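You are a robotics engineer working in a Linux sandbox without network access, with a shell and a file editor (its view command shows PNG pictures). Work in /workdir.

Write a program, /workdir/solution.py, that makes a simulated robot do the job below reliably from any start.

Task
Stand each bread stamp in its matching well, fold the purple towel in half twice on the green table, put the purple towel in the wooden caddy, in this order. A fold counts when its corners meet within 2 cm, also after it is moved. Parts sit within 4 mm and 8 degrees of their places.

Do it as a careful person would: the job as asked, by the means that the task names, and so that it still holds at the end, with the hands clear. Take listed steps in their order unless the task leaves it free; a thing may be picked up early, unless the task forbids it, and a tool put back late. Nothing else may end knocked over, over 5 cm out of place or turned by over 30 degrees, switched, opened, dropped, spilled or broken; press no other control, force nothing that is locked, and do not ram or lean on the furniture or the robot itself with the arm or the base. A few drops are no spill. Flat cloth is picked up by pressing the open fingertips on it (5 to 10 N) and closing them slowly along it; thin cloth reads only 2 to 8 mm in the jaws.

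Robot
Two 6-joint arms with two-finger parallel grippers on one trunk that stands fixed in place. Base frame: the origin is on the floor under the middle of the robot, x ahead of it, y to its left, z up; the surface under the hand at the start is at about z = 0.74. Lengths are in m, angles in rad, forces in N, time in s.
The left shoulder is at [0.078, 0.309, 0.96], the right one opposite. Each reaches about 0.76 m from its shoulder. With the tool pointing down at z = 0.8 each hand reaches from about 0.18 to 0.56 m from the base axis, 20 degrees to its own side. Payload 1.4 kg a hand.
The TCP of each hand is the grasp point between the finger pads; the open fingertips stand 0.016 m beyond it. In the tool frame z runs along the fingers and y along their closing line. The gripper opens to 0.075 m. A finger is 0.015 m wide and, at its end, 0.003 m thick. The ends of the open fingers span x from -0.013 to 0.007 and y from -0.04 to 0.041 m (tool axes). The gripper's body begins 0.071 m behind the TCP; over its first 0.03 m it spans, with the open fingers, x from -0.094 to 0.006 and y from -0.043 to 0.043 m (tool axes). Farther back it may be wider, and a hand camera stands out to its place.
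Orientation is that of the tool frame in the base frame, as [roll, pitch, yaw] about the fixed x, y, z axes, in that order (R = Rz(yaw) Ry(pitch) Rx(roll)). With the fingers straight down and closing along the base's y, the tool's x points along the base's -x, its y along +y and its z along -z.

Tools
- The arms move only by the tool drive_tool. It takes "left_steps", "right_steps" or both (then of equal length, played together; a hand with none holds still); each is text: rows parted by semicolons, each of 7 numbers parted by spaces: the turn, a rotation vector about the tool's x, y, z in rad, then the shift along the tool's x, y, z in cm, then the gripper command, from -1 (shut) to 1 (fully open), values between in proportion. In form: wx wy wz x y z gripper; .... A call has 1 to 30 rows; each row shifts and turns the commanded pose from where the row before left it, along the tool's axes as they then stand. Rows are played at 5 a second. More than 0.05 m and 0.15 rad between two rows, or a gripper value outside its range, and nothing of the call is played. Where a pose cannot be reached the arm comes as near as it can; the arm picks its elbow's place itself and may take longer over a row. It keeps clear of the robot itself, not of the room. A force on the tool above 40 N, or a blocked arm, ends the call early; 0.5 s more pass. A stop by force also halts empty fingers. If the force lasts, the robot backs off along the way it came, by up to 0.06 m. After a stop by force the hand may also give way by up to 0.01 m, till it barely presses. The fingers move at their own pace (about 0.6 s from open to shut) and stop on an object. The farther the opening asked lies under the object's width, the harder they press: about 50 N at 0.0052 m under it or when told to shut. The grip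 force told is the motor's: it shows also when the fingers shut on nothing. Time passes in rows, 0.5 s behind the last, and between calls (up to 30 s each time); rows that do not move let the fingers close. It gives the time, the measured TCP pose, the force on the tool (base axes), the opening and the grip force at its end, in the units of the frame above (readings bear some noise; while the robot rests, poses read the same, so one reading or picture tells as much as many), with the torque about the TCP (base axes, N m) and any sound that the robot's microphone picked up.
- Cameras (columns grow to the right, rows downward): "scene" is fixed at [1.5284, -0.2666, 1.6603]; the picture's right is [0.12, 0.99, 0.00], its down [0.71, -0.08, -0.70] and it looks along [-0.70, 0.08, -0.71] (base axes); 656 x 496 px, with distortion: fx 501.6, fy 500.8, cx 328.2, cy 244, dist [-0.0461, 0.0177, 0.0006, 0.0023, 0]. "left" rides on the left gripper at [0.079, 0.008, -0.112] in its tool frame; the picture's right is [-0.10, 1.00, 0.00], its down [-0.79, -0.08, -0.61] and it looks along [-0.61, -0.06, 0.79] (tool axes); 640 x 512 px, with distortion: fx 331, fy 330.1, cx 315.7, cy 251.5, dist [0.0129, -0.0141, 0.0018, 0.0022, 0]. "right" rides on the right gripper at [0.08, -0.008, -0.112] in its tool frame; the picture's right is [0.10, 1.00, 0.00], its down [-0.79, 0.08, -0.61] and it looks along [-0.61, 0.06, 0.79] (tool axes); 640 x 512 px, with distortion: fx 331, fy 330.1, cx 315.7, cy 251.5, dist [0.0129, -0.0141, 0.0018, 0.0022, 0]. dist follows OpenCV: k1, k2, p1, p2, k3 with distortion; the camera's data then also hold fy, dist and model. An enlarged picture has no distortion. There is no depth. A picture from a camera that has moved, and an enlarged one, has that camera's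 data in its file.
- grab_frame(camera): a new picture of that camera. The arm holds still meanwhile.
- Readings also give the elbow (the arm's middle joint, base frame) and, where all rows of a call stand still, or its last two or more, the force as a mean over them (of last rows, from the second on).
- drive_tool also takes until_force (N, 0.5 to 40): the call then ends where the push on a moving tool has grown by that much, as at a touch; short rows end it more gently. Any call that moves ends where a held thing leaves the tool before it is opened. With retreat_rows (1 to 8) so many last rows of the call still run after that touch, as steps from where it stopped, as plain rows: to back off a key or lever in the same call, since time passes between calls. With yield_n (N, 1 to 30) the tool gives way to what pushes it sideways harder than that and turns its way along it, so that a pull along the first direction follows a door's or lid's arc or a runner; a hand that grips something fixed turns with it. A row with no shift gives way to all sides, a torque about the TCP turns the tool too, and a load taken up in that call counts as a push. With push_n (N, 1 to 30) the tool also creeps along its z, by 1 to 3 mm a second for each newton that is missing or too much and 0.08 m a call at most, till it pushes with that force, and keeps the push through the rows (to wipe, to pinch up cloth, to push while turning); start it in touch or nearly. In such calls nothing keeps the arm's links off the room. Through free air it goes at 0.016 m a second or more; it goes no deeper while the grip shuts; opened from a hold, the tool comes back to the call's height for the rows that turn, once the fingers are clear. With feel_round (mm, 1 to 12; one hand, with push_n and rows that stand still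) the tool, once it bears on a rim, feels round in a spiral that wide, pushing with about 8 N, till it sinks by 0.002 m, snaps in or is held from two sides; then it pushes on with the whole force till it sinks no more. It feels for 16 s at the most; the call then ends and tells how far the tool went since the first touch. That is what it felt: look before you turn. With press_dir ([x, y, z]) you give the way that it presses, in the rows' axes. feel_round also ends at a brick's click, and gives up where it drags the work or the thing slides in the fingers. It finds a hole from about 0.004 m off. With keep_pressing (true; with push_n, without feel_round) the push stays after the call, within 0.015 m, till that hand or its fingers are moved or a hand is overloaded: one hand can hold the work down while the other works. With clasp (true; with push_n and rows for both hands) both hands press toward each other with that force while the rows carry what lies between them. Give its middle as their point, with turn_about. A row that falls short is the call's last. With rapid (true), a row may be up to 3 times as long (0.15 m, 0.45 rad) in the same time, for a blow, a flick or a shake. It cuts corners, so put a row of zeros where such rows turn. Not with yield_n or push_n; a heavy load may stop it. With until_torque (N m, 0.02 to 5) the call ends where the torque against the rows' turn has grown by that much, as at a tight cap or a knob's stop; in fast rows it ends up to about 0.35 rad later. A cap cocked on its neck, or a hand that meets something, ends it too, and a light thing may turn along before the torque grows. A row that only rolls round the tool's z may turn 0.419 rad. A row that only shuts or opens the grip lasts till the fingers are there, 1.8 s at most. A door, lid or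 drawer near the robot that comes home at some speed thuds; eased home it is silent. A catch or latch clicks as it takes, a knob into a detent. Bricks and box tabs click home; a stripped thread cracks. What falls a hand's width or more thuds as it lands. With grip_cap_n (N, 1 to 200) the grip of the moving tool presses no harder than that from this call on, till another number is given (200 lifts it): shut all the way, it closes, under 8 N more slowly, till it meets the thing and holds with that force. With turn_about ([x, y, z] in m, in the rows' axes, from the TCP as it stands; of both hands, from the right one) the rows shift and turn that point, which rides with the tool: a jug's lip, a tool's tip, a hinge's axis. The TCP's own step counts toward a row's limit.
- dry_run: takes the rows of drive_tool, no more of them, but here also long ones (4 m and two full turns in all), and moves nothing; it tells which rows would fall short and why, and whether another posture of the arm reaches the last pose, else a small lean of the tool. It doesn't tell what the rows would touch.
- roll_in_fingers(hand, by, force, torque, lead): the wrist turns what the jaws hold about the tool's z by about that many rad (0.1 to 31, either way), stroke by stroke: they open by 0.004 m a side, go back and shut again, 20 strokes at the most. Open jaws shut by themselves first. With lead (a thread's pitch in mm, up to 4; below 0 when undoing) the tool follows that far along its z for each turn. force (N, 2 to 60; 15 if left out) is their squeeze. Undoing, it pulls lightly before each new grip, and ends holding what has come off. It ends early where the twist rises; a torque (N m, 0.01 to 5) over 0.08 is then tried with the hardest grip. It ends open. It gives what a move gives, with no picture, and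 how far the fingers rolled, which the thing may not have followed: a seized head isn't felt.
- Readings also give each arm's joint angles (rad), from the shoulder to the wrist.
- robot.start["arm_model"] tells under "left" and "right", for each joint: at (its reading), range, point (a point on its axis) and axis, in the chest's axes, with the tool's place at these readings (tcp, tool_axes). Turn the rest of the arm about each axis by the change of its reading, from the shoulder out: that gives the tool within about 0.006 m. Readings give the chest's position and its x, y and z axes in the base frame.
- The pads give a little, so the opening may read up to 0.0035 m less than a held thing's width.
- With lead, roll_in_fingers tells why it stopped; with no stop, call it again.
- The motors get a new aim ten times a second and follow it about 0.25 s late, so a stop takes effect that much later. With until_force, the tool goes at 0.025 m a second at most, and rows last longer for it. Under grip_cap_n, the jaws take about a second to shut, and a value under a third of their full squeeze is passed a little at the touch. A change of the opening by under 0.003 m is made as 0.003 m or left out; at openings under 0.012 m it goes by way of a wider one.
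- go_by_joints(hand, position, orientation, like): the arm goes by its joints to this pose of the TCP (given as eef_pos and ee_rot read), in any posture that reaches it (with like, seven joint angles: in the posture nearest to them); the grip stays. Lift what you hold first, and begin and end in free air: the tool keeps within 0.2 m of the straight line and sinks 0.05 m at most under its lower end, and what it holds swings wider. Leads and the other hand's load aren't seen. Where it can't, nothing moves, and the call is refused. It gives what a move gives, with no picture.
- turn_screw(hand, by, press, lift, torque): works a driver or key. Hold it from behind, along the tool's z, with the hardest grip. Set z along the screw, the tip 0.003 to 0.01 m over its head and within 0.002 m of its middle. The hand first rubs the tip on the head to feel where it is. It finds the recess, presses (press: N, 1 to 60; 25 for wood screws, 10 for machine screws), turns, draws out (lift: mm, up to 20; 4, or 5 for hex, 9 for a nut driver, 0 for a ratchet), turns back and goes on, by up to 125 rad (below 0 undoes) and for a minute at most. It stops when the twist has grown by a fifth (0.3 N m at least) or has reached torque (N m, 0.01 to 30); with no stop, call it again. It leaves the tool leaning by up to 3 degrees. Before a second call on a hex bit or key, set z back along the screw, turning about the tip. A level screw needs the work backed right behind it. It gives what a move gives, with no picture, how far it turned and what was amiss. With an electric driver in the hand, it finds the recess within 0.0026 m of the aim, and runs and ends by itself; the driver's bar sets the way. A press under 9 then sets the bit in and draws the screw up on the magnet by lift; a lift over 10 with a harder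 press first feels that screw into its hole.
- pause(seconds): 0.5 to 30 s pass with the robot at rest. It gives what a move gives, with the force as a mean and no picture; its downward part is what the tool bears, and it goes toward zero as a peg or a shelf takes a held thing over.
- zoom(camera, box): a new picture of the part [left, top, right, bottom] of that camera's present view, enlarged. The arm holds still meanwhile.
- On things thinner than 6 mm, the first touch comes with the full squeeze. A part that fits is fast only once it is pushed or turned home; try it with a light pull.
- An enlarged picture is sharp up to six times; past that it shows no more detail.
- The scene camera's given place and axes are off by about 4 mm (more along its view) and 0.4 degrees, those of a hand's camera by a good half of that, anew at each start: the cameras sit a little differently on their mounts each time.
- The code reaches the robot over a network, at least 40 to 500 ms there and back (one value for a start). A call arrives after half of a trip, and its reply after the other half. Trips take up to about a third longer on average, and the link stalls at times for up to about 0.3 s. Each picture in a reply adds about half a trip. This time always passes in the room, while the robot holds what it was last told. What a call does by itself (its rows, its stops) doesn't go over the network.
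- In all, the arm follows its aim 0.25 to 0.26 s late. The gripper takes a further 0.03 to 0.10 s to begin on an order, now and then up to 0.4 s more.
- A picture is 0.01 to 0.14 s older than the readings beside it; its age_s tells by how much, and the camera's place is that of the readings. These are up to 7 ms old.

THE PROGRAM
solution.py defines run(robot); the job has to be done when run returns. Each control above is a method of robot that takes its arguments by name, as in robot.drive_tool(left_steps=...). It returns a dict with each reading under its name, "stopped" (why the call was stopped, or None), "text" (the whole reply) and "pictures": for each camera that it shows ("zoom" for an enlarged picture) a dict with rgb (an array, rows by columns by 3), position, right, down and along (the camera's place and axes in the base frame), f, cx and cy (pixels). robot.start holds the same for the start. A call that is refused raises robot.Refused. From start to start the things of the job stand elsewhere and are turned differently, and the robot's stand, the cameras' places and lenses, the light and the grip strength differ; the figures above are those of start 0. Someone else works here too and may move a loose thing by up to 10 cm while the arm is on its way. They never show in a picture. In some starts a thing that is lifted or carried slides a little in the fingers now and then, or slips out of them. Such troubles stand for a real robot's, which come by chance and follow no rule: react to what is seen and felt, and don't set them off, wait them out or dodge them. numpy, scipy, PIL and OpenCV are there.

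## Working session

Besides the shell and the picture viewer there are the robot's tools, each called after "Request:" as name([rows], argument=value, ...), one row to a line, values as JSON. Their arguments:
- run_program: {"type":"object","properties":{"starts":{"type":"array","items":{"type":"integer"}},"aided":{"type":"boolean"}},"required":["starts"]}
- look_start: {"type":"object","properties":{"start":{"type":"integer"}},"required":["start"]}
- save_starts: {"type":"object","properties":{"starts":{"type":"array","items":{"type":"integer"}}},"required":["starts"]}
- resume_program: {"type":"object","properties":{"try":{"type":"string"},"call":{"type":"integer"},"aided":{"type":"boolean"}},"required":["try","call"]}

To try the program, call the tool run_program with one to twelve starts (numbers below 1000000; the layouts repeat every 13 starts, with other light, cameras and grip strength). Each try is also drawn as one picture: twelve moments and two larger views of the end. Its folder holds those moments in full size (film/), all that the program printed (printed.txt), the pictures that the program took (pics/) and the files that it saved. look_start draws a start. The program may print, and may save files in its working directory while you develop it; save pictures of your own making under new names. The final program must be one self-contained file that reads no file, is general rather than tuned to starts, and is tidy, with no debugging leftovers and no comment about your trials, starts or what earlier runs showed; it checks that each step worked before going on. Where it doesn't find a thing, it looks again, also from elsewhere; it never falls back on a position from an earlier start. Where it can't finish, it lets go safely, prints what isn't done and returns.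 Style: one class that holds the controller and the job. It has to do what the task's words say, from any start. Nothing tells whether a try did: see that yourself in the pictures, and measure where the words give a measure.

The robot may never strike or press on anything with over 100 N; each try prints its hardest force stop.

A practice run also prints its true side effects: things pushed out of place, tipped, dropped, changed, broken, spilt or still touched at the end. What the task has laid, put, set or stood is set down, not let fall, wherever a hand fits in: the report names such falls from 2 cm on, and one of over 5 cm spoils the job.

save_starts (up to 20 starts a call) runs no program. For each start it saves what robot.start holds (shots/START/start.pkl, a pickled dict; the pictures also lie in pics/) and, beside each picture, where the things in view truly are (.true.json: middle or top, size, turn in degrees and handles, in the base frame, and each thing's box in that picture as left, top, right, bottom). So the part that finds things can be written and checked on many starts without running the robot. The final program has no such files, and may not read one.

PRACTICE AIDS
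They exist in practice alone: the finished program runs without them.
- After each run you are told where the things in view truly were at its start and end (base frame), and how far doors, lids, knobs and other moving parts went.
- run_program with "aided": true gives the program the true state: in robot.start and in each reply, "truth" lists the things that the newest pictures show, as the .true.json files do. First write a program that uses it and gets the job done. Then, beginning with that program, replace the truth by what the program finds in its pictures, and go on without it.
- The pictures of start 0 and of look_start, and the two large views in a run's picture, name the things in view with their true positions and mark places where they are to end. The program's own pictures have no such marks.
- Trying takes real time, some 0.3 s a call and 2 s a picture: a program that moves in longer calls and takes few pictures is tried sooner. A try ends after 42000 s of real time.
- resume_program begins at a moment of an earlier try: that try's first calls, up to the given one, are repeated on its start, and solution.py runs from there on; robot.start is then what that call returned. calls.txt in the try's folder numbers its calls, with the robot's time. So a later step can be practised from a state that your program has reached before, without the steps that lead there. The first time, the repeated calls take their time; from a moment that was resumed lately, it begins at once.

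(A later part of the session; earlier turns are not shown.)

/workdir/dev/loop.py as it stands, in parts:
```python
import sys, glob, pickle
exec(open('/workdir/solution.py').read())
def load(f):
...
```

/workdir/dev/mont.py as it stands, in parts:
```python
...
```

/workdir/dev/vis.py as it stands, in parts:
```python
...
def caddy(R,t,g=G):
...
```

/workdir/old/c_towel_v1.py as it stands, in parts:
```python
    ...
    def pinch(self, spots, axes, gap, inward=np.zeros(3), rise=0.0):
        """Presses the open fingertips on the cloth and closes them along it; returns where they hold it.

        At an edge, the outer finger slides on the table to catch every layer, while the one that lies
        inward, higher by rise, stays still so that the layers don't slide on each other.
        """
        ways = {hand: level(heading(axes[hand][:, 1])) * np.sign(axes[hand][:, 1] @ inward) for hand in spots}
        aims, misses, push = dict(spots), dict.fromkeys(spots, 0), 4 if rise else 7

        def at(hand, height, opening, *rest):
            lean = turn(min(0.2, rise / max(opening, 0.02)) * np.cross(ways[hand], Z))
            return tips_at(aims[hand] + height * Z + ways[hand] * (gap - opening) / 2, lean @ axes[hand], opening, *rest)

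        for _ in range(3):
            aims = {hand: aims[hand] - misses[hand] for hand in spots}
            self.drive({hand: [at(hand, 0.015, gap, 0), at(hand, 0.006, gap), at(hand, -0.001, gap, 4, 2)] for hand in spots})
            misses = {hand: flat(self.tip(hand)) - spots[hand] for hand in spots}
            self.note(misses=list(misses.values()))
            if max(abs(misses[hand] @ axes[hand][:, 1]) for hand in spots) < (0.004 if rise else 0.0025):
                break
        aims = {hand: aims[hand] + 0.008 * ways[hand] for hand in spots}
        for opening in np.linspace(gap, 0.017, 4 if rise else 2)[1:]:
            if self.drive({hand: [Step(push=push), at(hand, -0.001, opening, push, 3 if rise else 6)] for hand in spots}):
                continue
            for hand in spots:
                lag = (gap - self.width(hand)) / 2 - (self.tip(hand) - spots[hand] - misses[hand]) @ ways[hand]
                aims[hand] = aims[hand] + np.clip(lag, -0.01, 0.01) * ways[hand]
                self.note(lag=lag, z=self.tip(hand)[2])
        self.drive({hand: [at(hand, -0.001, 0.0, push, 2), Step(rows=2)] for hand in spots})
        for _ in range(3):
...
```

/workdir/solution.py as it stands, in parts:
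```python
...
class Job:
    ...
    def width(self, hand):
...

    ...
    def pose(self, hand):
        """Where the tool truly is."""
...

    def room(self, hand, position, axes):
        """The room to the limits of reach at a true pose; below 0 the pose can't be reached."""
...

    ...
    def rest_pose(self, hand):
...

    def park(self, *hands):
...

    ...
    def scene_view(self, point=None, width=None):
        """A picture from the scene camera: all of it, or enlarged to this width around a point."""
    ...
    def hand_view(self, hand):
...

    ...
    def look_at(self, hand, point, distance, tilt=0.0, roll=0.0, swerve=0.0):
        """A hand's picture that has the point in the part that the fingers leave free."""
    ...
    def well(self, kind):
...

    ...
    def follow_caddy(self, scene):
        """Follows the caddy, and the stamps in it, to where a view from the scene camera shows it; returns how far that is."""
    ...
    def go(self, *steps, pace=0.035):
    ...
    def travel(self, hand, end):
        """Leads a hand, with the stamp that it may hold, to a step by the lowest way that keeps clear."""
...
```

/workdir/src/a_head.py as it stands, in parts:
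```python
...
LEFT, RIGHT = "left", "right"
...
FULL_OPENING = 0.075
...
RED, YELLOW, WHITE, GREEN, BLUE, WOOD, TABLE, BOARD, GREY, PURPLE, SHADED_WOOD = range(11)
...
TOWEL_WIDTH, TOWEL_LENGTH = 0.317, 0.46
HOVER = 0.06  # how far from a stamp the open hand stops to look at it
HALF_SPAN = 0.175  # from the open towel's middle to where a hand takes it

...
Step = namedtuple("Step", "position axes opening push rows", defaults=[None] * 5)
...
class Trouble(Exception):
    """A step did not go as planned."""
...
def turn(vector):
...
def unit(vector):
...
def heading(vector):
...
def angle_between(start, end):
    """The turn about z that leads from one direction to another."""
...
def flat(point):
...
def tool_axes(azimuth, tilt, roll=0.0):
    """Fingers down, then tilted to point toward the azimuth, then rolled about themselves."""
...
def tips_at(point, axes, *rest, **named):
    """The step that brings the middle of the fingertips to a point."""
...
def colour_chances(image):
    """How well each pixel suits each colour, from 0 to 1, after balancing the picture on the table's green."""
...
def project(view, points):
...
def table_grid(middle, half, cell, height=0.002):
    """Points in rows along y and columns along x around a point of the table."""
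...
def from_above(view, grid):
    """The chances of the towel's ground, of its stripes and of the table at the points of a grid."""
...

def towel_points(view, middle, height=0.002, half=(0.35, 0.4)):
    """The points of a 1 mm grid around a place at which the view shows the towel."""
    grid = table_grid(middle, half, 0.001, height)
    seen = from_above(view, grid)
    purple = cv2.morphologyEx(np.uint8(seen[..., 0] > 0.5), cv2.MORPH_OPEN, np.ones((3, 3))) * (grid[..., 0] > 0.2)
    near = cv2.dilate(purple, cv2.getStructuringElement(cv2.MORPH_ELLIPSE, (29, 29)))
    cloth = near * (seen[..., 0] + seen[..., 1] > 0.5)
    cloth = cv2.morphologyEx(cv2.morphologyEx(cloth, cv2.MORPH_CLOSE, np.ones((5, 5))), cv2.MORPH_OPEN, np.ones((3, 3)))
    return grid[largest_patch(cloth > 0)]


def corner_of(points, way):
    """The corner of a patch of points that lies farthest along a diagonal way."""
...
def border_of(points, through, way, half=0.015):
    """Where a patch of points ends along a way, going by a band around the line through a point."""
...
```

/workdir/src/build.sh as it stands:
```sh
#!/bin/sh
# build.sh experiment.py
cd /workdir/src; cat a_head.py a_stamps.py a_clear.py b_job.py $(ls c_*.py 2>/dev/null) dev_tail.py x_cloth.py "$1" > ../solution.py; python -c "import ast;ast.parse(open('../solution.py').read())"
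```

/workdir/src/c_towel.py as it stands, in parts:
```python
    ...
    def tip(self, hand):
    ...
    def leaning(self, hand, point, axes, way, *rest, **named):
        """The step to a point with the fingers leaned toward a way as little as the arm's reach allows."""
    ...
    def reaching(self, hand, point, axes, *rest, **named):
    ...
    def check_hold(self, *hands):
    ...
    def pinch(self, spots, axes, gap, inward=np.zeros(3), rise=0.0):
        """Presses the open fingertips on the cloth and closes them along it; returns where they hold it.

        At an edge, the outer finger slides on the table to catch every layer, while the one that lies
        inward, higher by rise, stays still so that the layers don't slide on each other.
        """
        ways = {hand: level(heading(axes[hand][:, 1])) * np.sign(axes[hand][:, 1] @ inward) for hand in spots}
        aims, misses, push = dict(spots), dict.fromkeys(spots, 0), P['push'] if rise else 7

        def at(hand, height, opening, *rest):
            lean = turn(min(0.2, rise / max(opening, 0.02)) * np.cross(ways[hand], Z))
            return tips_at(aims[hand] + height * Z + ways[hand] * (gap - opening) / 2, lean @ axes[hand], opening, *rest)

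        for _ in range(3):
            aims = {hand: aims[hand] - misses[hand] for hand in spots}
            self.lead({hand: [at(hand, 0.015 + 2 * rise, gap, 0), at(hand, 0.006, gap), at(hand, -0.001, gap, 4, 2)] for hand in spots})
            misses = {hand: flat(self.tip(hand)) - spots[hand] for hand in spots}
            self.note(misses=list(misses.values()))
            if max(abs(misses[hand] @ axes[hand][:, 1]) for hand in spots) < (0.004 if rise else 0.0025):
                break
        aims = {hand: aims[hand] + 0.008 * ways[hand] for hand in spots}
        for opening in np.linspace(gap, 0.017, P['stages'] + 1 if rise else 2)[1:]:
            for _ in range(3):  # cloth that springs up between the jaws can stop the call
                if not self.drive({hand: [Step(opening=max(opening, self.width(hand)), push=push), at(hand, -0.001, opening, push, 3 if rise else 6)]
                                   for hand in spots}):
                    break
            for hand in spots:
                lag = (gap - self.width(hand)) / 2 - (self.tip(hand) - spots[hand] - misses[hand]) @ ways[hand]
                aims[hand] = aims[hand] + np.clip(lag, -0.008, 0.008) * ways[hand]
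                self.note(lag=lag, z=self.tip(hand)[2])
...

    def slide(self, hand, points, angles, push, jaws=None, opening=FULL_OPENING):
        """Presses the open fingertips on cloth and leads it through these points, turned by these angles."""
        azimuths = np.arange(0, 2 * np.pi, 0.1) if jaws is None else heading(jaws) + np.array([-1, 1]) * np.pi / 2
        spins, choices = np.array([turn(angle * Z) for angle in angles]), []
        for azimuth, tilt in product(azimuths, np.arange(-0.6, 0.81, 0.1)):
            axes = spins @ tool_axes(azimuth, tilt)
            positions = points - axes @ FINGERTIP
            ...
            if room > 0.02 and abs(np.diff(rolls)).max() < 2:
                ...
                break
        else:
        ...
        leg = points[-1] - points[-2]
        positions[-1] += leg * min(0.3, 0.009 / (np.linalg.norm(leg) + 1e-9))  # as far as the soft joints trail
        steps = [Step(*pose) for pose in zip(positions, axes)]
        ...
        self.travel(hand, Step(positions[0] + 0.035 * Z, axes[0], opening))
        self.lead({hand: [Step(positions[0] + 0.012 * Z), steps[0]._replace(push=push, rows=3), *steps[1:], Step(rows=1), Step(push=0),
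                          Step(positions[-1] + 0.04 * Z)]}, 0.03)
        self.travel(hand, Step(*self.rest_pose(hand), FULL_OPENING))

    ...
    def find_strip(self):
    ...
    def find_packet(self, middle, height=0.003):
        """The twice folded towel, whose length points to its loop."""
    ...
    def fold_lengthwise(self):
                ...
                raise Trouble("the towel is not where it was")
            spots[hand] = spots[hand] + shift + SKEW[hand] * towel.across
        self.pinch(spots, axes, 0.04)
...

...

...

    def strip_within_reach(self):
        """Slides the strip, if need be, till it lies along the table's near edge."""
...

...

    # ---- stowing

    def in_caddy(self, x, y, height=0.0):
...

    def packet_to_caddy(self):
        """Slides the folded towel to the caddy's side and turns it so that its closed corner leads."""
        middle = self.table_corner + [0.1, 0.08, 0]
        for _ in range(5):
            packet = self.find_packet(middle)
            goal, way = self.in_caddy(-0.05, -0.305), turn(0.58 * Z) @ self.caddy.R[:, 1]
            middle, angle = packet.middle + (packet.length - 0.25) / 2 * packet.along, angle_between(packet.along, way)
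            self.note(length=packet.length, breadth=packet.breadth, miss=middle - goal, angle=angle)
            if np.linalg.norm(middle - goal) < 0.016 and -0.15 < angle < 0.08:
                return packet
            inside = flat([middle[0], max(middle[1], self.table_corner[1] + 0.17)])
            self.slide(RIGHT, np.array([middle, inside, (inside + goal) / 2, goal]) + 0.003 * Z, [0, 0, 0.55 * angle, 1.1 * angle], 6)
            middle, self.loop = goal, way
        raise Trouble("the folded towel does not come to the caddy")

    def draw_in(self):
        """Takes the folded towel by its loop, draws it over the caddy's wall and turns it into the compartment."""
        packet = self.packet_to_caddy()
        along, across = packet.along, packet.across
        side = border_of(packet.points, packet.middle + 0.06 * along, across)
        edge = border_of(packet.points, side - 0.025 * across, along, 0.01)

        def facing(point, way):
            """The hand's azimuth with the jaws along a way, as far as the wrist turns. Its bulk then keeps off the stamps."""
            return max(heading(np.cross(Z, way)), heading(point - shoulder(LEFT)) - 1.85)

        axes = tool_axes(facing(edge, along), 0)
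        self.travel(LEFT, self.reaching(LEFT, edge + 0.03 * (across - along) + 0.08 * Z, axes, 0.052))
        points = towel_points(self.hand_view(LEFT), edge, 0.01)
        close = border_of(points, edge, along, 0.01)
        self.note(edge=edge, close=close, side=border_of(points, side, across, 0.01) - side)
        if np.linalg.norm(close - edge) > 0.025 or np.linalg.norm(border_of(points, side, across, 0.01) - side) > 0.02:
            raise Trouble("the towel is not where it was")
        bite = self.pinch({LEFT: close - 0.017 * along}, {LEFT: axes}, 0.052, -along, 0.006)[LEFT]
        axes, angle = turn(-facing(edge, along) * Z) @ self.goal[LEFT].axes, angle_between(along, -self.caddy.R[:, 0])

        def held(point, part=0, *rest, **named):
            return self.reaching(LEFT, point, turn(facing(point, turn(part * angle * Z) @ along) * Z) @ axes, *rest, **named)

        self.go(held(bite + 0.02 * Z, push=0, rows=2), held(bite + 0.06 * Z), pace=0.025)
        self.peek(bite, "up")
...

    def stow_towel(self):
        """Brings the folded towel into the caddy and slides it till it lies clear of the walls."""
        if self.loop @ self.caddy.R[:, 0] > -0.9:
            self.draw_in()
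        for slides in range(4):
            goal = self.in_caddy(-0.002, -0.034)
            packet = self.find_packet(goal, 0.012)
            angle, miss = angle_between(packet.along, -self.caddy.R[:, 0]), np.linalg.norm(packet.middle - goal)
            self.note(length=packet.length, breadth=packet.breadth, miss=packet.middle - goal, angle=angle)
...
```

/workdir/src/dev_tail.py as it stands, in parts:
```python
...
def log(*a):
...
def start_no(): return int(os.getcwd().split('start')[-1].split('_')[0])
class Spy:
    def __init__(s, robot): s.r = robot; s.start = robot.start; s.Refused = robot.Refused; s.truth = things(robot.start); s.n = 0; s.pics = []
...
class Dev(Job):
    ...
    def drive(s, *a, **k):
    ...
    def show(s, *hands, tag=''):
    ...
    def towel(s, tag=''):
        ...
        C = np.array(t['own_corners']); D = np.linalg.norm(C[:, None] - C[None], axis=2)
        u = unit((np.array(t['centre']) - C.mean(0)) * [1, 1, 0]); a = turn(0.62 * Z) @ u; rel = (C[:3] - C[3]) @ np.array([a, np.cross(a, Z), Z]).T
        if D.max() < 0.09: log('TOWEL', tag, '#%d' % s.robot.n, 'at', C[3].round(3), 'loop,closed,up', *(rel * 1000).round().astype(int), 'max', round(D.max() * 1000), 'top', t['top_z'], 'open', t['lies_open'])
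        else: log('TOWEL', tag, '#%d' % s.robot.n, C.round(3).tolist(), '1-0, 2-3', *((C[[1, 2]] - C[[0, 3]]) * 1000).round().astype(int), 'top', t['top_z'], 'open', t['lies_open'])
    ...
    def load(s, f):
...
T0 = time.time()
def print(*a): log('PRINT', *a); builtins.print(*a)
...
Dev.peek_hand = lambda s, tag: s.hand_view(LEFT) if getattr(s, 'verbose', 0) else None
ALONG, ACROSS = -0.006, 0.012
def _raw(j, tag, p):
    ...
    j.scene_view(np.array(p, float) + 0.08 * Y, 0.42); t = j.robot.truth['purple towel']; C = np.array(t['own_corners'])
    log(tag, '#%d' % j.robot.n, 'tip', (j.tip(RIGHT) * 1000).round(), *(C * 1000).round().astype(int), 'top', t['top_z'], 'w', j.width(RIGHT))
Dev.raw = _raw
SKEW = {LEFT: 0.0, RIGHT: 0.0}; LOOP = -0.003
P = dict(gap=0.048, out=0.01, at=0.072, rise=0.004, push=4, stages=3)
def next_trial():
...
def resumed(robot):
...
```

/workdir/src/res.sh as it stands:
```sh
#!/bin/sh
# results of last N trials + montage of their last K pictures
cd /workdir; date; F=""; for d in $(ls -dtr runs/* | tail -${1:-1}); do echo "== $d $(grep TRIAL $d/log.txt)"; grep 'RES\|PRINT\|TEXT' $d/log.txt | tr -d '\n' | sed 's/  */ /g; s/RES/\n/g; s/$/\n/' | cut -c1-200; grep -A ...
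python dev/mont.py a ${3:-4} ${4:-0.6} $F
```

View /workdir/v/a.png

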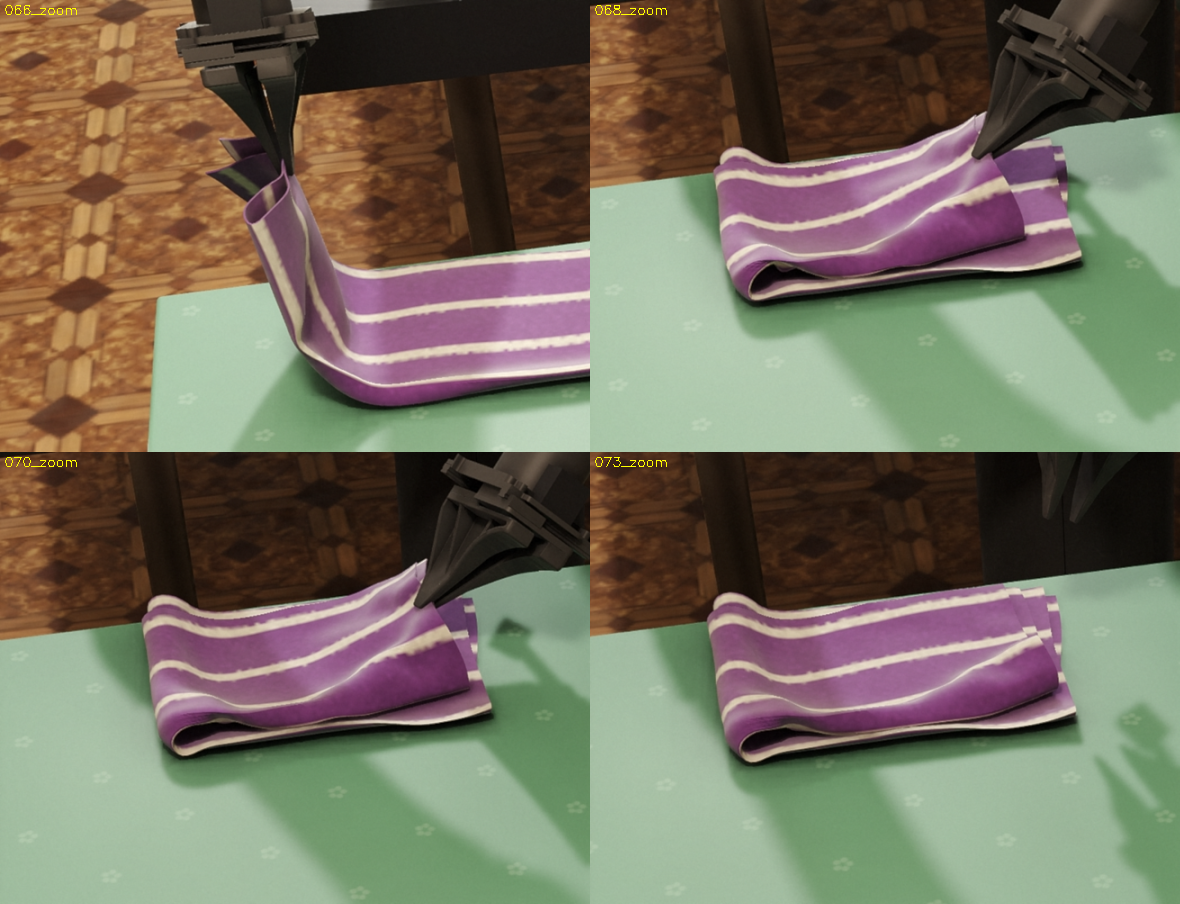

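```bash
cd /workdir/src; cp c_towel.py ../old/c_towel_v2.py; mv e7[2-5].py ../old/; python - <<'E'
s=open('c_towel.py').read()
a=s.index("    def strip_within_reach"); b=s.index("    # ---- stowing")
new='''    def see_hem(self, strip):
        """The open corner of the strip's right hem and the point to grip, as the right hand sees them. Also notes the table's edge."""
        rough = strip.middle + (strip.length / 2 - TOWEL_LENGTH) * strip.along
        view = self.look_at(RIGHT, flat([rough[0] + 0.03, self.table_corner[1] + 0.04]), 0.27)
        self.table_corner[1] = right_edge(view, self.table_corner + 0.2 * X)
        points = towel_points(view, rough, 0.002)
        corner = corner_of(points, -strip.along - strip.across)
        hem = border_of(points, corner + 0.068 * strip.across, -strip.along)
        self.note(rough=rough, corner=corner, hem=hem, edge=self.table_corner[1])
        return corner, hem, np.linalg.norm(hem - rough) < 0.025

    def hem_over_edge(self):
        """Slides the strip till its right hem juts past the table's edge, but not so far as to droop."""
        for slides in range(6):
            strip = self.find_strip()
            hem, seen = strip.middle + (strip.length / 2 - TOWEL_LENGTH - 0.005) * strip.along, False
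            if -0.012 < hem[1] + OVERHANG - self.table_corner[1] < 0.13:
                corner, close, seen = self.see_hem(strip)
                hem[1] = close[1] if seen else hem[1]
            goal, angle = self.table_corner + [0.1, -OVERHANG, 0], angle_between(strip.along, Y)
            self.note(length=strip.length, breadth=strip.breadth, angle=angle, miss=hem - goal)
            if seen and abs(angle) < 0.1 and (abs(hem - goal) < [0.02, 0.003 + 0.0005 * slides, 1]).all():
                return strip, corner, close
            lead = 0.13 if hem[1] > goal[1] - 0.03 else 0.33
            self.slide(RIGHT, np.array([hem + lead * strip.along, goal + lead * Y]), [0, angle], 5, X, 0.06, exact=True)
        raise Trouble("the strip does not come to the table's edge")

    def scoop(self, hem):
        """Brings one finger up the table's side under the jutting hem and shuts the jaws on both layers; returns the hand's tilt."""
        edge = flat([hem[0], self.table_corner[1]])

        def lower_tip(out, up, lean, opening, **named):
            axes = turn(lean * X) @ tool_axes(0, tilt)
            return tips_at(edge - out * Y + up * Z + opening / 2 * axes[:, 1], axes, opening, **named)

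        for tilt in np.arange(0.25, 0.9, 0.02):
            around = [lower_tip(0.026, 0.02, 0.4, 0.066), lower_tip(0.025, -0.02, 0.52, 0.066), lower_tip(0.001, -0.028, 0.7, 0.066)]
            up = [lower_tip(0.001, -0.008, 0.7, 0.04), lower_tip(0, 0.002, 0.7, 0.016), Step(rows=1)]
            shut = lower_tip(0, 0.002, 0.7, 0.0, rows=3)
            if min(self.room(RIGHT, *step[:2]) for step in (*around, shut)) > 0.06:
                break
        self.travel(RIGHT, around[0])
        self.lead({RIGHT: around[1:]}, 0.02)
        self.show(RIGHT, tag=tilt)
        self.lead({RIGHT: up}, 0.01)
        self.show(RIGHT)
        self.drive({RIGHT: [shut, Step(rows=3)]}, grip_cap_n=40)
        self.show(RIGHT)
        self.check_hold(RIGHT)
        return tilt

    def fold_across(self):
        """Takes the strip's right hem by its faces and lays it on the left one."""
        strip, corner, hem = self.hem_over_edge()
        along, across, tilt = strip.along, strip.across, self.scoop(hem)
        start = flat(self.tip(RIGHT))
        bite, aside = self.table_corner[1] - hem[1], (start - corner) @ across

        def held(point, height, lean, *rest, **named):
            return self.leaning(RIGHT, point + height * Z, turn(lean * X) @ tool_axes(0, tilt), X, *rest, **named)

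        self.lead({RIGHT: [held(start + 0.005 * along, 0.03, 0.6), held(start + 0.04 * along, 0.08, 0.3), held(start + 0.12 * along, 0.14, 0)]}, 0.03)
        self.check_hold(RIGHT)
        tail = corner_of(strip.points, along - across)
        tail = corner_of(towel_points(self.scene_view(tail, 0.4), tail, 0.002, (0.05, 0.05)), along - across)
        end = tail + (aside + ACROSS) * across - (bite + ALONG) * along
        self.note(bite=bite, aside=aside, tail=tail, end=end, w=self.width(RIGHT)); self.raw('RES up', tail)
        self.lead({RIGHT: [held(end - 0.19 * along, 0.145, -0.35), held(end - 0.11 * along, 0.1, -0.55), held(end - 0.04 * along, 0.045, -0.7),
                           held(end - 0.005 * along, 0.028, -0.7), held(end, 0.018, -0.7), Step(rows=1)]}, 0.025)
        self.check_hold(RIGHT)
        self.note(miss=self.tip(RIGHT) - end, w=self.width(RIGHT))
        self.lead({RIGHT: [Step(opening=0.016, rows=3), held(end + 0.032 * along, 0.022, -0.7), held(end + 0.035 * along, 0.1, -0.3)]}, 0.02)
        self.park(RIGHT)
        self.loop = -along
        self.find_packet(end - 0.1 * along)

'''
s=s[:a]+new+s[b:]
s=s.replace("P['push'] if rise else 7","4 if rise else 7").replace("P['stages'] + 1 if rise else 2","4 if rise else 2")
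s=s.replace("jaws=None, opening=FULL_OPENING):","jaws=None, opening=FULL_OPENING, exact=False):")
a=s.index("        self.lead({hand: [Step(positions[0] + 0.012 * Z)"); b=s.index("        self.travel(hand, Step(*self.rest_pose(hand), FULL_OPENING))")
s=s[:a]+'''        self.lead({hand: [Step(positions[0] + 0.012 * Z), steps[0]._replace(push=push, rows=3)]}, 0.03)
        end = self.tip(hand) + points[-1] - points[0]
        self.lead({hand: [*steps[1:], Step(rows=1)]}, 0.03)
        for _ in range(4 * exact):
            lack = (end - self.tip(hand)) @ unit(leg)
            self.note(lack=lack)
            if lack < 0.0012:
                break
            self.lead({hand: [Step(self.goal[hand].position + (lack + 0.001) * unit(leg), rows=2)]})
        self.lead({hand: [Step(self.pose(hand)[0], push=0, rows=2), Step(self.pose(hand)[0] + 0.04 * Z)]}, 0.03)
'''+s[b:]
s=s.replace("min(0.3, 0.009 / (np.linalg.norm(leg) + 1e-9))","min(0.3, (0.005 if exact else 0.009) / (np.linalg.norm(leg) + 1e-9))")

a=s.index("    def packet_to_caddy"); b=s.index("    def stow_towel")
s=s[:a]+'''    def packet_to_caddy(self):
        """Turns the folded towel so that its closed corner leads, and slides it to the caddy's side."""
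        middle = self.table_corner + [0.1, 0.33, 0]
        for _ in range(6):
            packet = self.find_packet(middle)
            goal, way = self.in_caddy(0.05, -0.305), turn(-0.58 * Z) @ self.caddy.R[:, 1]
            middle, angle = packet.middle, angle_between(packet.along, way)
            self.note(length=packet.length, breadth=packet.breadth, miss=middle - goal, angle=angle)
            if np.linalg.norm(middle - goal) < 0.016 and -0.08 < angle < 0.15:
                return packet
            if abs(angle) > 0.5:
                goal = flat([self.table_corner[0] + 0.15, self.caddy.t[1] - 0.37])
            parts = np.linspace(0, 1, 7)
            self.slide(RIGHT, middle + np.minimum(1, 3 * parts if abs(angle) > 0.5 else parts)[:, None] * (goal - middle) + 0.003 * Z,
                       parts * (angle + np.clip(0.1 * angle, -0.06, 0.06)), 6)
            middle, self.loop = goal, way
        raise Trouble("the folded towel does not come to the caddy")

    def draw_in(self):
        """Takes the folded towel by its loop, draws it over the caddy's wall and turns it into the compartment."""
        packet = self.packet_to_caddy()
        along, closed = packet.along, -packet.across
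        side = border_of(packet.points, packet.middle + 0.06 * along, closed)
        edge = border_of(packet.points, side - 0.025 * closed, along, 0.01)
        axes = self.leaning(LEFT, edge + 0.03 * Z - 0.017 * along, tool_axes(heading(-closed), 0), -closed).axes
        self.travel(LEFT, self.reaching(LEFT, edge + 0.03 * (closed - along) + 0.08 * Z, axes, 0.052))
        points = towel_points(self.hand_view(LEFT), edge, 0.01)
        close = border_of(points, edge, along, 0.01)
        self.note(edge=edge, close=close, side=border_of(points, side, closed, 0.01) - side, axes=axes[:, 2])
        if np.linalg.norm(close - edge) > 0.025 or np.linalg.norm(border_of(points, side, closed, 0.01) - side) > 0.02:
            raise Trouble("the towel is not where it was")
        bite = self.pinch({LEFT: close - 0.017 * along}, {LEFT: axes}, 0.052, -along, 0.006)[LEFT]
        axes, angle = self.goal[LEFT].axes, angle_between(along, self.caddy.R[:, 0])

        def held(point, part=0, *rest, **named):
            return self.reaching(LEFT, point, turn(part * angle * Z) @ axes, *rest, **named)

        self.go(held(bite + 0.02 * Z, push=0, rows=2), held(bite + 0.06 * Z), pace=0.025)
        self.peek(bite, "up")
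        height = 0.068
        for x, y in ((0.025, -0.135), (0.015, -0.1), (0.008, -0.065)):
            self.go(held(self.in_caddy(x, y, height)), pace=0.02)
            self.check_hold(LEFT)
            if self.follow_caddy(self.scene_view(self.well(WHITE), 0.55)) > 0.005:  # a low layer pushes at the wall
                height += 0.03
                self.go(held(self.in_caddy(x, y - 0.03, height)), pace=0.02)
        self.go(held(self.in_caddy(0, -0.01, 0.04), 0.2), held(self.in_caddy(0.028, 0.014, 0.03), 0.65),
                held(self.in_caddy(0.076, 0.014, 0.022), 1.1), pace=0.02)
        self.loop = self.caddy.R[:, 0]
        self.peek(self.in_caddy(0, -0.05), "turned")
        self.go(Step(opening=0.03, rows=2), Step(rows=1), held(self.in_caddy(0.076, 0, 0.15), 1.1))
        self.park(LEFT)

'''+s[b:]
s=s.replace("if self.loop @ self.caddy.R[:, 0] > -0.9:","if self.loop @ self.caddy.R[:, 0] < 0.9:").replace("self.in_caddy(-0.002, -0.034)","self.in_caddy(0.002, -0.034)").replace("angle_between(packet.along, -self.caddy.R[:, 0])","angle_between(packet.along, self.caddy.R[:, 0])")
s=s.replace(" + SKEW[hand] * towel.across","")
open('c_towel.py','w').write(s)
s=open('a_head.py').read()
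s=s.replace('''def towel_points(view''','''def right_edge(view, point):
    """The y of the table's right edge near a point, as a hand's camera above the table shows it."""
    grid = table_grid(point, (0.2, 0.025), 0.0005, 0)
    seen, rows = from_above(view, grid), project(view, grid)[..., 1]
    top = seen[..., 2] > 0.5
    clear = ((rows > 0) & (rows < 190)).all(1) & top[:, -10:].all(1) & ~top[:, :10].any(1) & (seen[..., 0] < 0.5).all(1)
    if clear.sum() < 20:
        raise Trouble("the table's edge is not seen")
    return grid[0, -1, 1] - 0.0005 * (np.median(top[clear].sum(1)) - 0.5)


def towel_points(view''')
s=s.replace("HALF_SPAN = 0.175","OVERHANG = 0.017  # how far a hem may jut past the table's edge and still stay level\nHALF_SPAN = 0.175")
open('a_head.py','w').write(s)
s=open('dev_tail.py').read()
s=s.replace("ALONG, ACROSS = -0.006, 0.012","ALONG, ACROSS = 0.002, 0.007").replace("SKEW = {LEFT: 0.0, RIGHT: 0.0}; LOOP = -0.003\n","")
s=s.replace("a = turn(0.62 * Z) @ u; rel = (C[:3] - C[3]) @ np.array([a, np.cross(a, Z), Z]).T","a = turn(-0.62 * Z) @ u; rel = (C[:0:-1] - C[0]) @ np.array([a, -np.cross(a, Z), Z]).T").replace("'at', C[3].round(3)","'at', C[0].round(3)")
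s=s.replace("'tip', (j.tip(RIGHT) * 1000).round()","'tip', ((j.tip(RIGHT) - j.off) * 1000).round()")
open('dev_tail.py','w').write(s)
E
cat > e76.py <<'E'
def run(robot):
    j = resumed(robot); j.verbose = 1
    for step in (j.fold_across, j.stow_towel):
        log('=====', step.__name__, j.robot.n, 'real', round(time.time() - T0)); step()
    log('real', time.time() - T0)
E
sh build.sh e76.py; cd ..; cat > dev/t_edge.py <<'E'
import pickle,glob,numpy as np
src=open('/workdir/solution.py').read(); exec(src[:src.index('class Spy')])
d=pickle.load(open('/workdir/runs/105_start9/007_right.view','rb')); v=d['view']; v.image=v.rgb.astype(np.float32); v.chance=colour_chances(v.image)
g=table_grid(d['corner']+0.2*X,(0.2,0.025),0.0005,0); seen=from_above(v,g); top=seen[...,2]>0.5
ok=top[:,-10:].all(1)&~top[:,:10].any(1); print(d['corner'],ok.sum(),g[0,-1,1]-0.0005*(top[ok].sum(1)-0.5)[::15])
E
ls runs/105_start9/*.view; python dev/t_edge.py
```

```text
runs/105_start9/001_scene.view
runs/105_start9/005_scene.view
runs/105_start9/007_right.view
runs/105_start9/009_right.view
runs/105_start9/011_right.view
runs/105_start9/013_right.view
runs/105_start9/014_scene.view
[ 0.3224 -0.53    0.74  ] 417 [-0.5323 -0.5318 -0.5323 -0.5318 -0.5318 -0.5323 -0.5318 -0.5318 -0.5318 -0.5318 -0.5318 -0.5313 -0.5318 -0.5318 -0.5318 -0.5323 -0.5318 -0.5318 -0.5318 -0.5318 -0.5318
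 -0.5318 -0.5318 -0.5318 -0.5318 -0.5318 -0.5318 -0.5318]
```

Request:
resume_program(try="092_start9", call=35, aided=true)

```text
start 9: the program crashed; ended at 94 s after 11 calls; force stops 0; side effects: none; picture: runs/107_start9/film.png
truly, at the start (base frame, m): wooden caddy middle [0.52, 0.19, 0.755], turned 90.0 degrees; smallest bread stamp middle [0.471, 0.505, 0.754], turned -179.0 degrees; small bread stamp middle [0.665, 0.386, 0.796], turned -93.0 degrees; medium bread stamp middle [0.406, 0.4, 0.796], turned 90.0 degrees; large bread stamp middle [0.482, 0.37, 0.796], turned 176.0 degrees; largest bread stamp middle [0.574, 0.397, 0.796], turned -87.0 degrees; purple towel middle [0.511, -0.349, 0.738], its own corners [[0.709, -0.145, 0.741], [0.397, -0.094, 0.742], [0.321, -0.546, 0.73], [0.633, -0.539, 0.675]], 96% lying open; green table top [0.72, 0.07, 0.74], turned 90.0 degrees; wooden caddy top [0.52, 0.154, 0.748], turned 90.0 degrees; stamp board middle [0.54, 0.4, 0.745], turned 90.0 degrees
truly, at the end (base frame, m): wooden caddy middle [0.52, 0.19, 0.755], turned 90.0 degrees; smallest bread stamp middle [0.471, 0.505, 0.754], turned -179.0 degrees; small bread stamp middle [0.665, 0.386, 0.796], turned -93.0 degrees; medium bread stamp middle [0.406, 0.4, 0.796], turned 90.0 degrees; large bread stamp middle [0.482, 0.37, 0.796], turned 176.0 degrees; largest bread stamp middle [0.574, 0.397, 0.796], turned -87.0 degrees; purple towel middle [0.424, -0.313, 0.742], its own corners [[0.355, -0.075, 0.741], [0.346, -0.083, 0.743], [0.351, -0.54, 0.743], [0.349, -0.534, 0.741]], 53% lying open; green table top [0.72, 0.07, 0.74], turned 90.0 degrees; wooden caddy top [0.52, 0.154, 0.748], turned 90.0 degrees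; noodle machine crank middle [0.626, -0.844, 0.927], turned to -0.0 degrees (shut 0.0, open 360.0); stamp board middle [0.54, 0.4, 0.745], turned 90.0 degrees
truly, parts that move: noodle machine crank turns from 0 (shut) to 360 (open) degrees: -0 at the start, -0 to -0 on the way, -0 at the end
Traceback (most recent call last):
  File "solution.py", line 1700, in run
    log('=====', step.__name__, j.robot.n, 'real', round(time.time() - T0)); step()
                                                                             ~~~~^^
  File "solution.py", line 1480, in fold_across
    strip, corner, hem = self.hem_over_edge()
                         ~~~~~~~~~~~~~~~~~~^^
  File "solution.py", line 1444, in hem_over_edge
    corner, close, seen = self.see_hem(strip)
                          ~~~~~~~~~~~~^^^^^^^
  File "solution.py", line 1431, in see_hem
    self.table_corner[1] = right_edge(view, self.table_corner + 0.2 * X)
                           ~~~~~~~~~~^^^^^^^^^^^^^^^^^^^^^^^^^^^^^^^^^^^
  File "solution.py", line 477, in right_edge
    raise Trouble("the table's edge is not seen")
<run_path>.Trouble: the table's edge is not seen
```

```bash
cd /workdir; sh src/res.sh 1 16 4 0.6 >/dev/null; d=$(ls -dtr runs/* | tail -1); grep -v 'routes\|lag ' $d/log.txt | sed 's/  */ /g; s/ note //' | cut -c1-190; tail -3 $d/printed.txt
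```

```text
===== fold_across 0 real 7
TOWEL seen #1 [[0.338, 0.003, 0.741], [0.329, -0.005, 0.743], [0.349, -0.461, 0.743], [0.347, -0.455, 0.741]] 1-0, 2-3 [-9 -8 2] [ 2 -6 2] top 0.756 open 0.53
#3 rough [ 0.423 -0.4561 0.74 ] corner [ 0.3508 -0.4635 0.74 ] hem [ 0.4188 -0.4615 0.74 ] edge -0.5298
#3 length 0.4732 breadth 0.1623 angle -0.0446 miss [0.0008 0.0853 0. ]
#3 slide [ 0. 0. -1.] jaws [1. 0. 0.] shift [ 0.005 -0.0852 0. ] angle -0.0446
#6 lack 0.0009
TOWEL seen #9 [[0.355, -0.075, 0.741], [0.346, -0.083, 0.743], [0.351, -0.54, 0.743], [0.349, -0.534, 0.741]] 1-0, 2-3 [-9 -8 2] [ 2 -6 2] top 0.756 open 0.53
  File "solution.py", line 477, in right_edge
    raise Trouble("the table's edge is not seen")
<run_path>.Trouble: the table's edge is not seen
```

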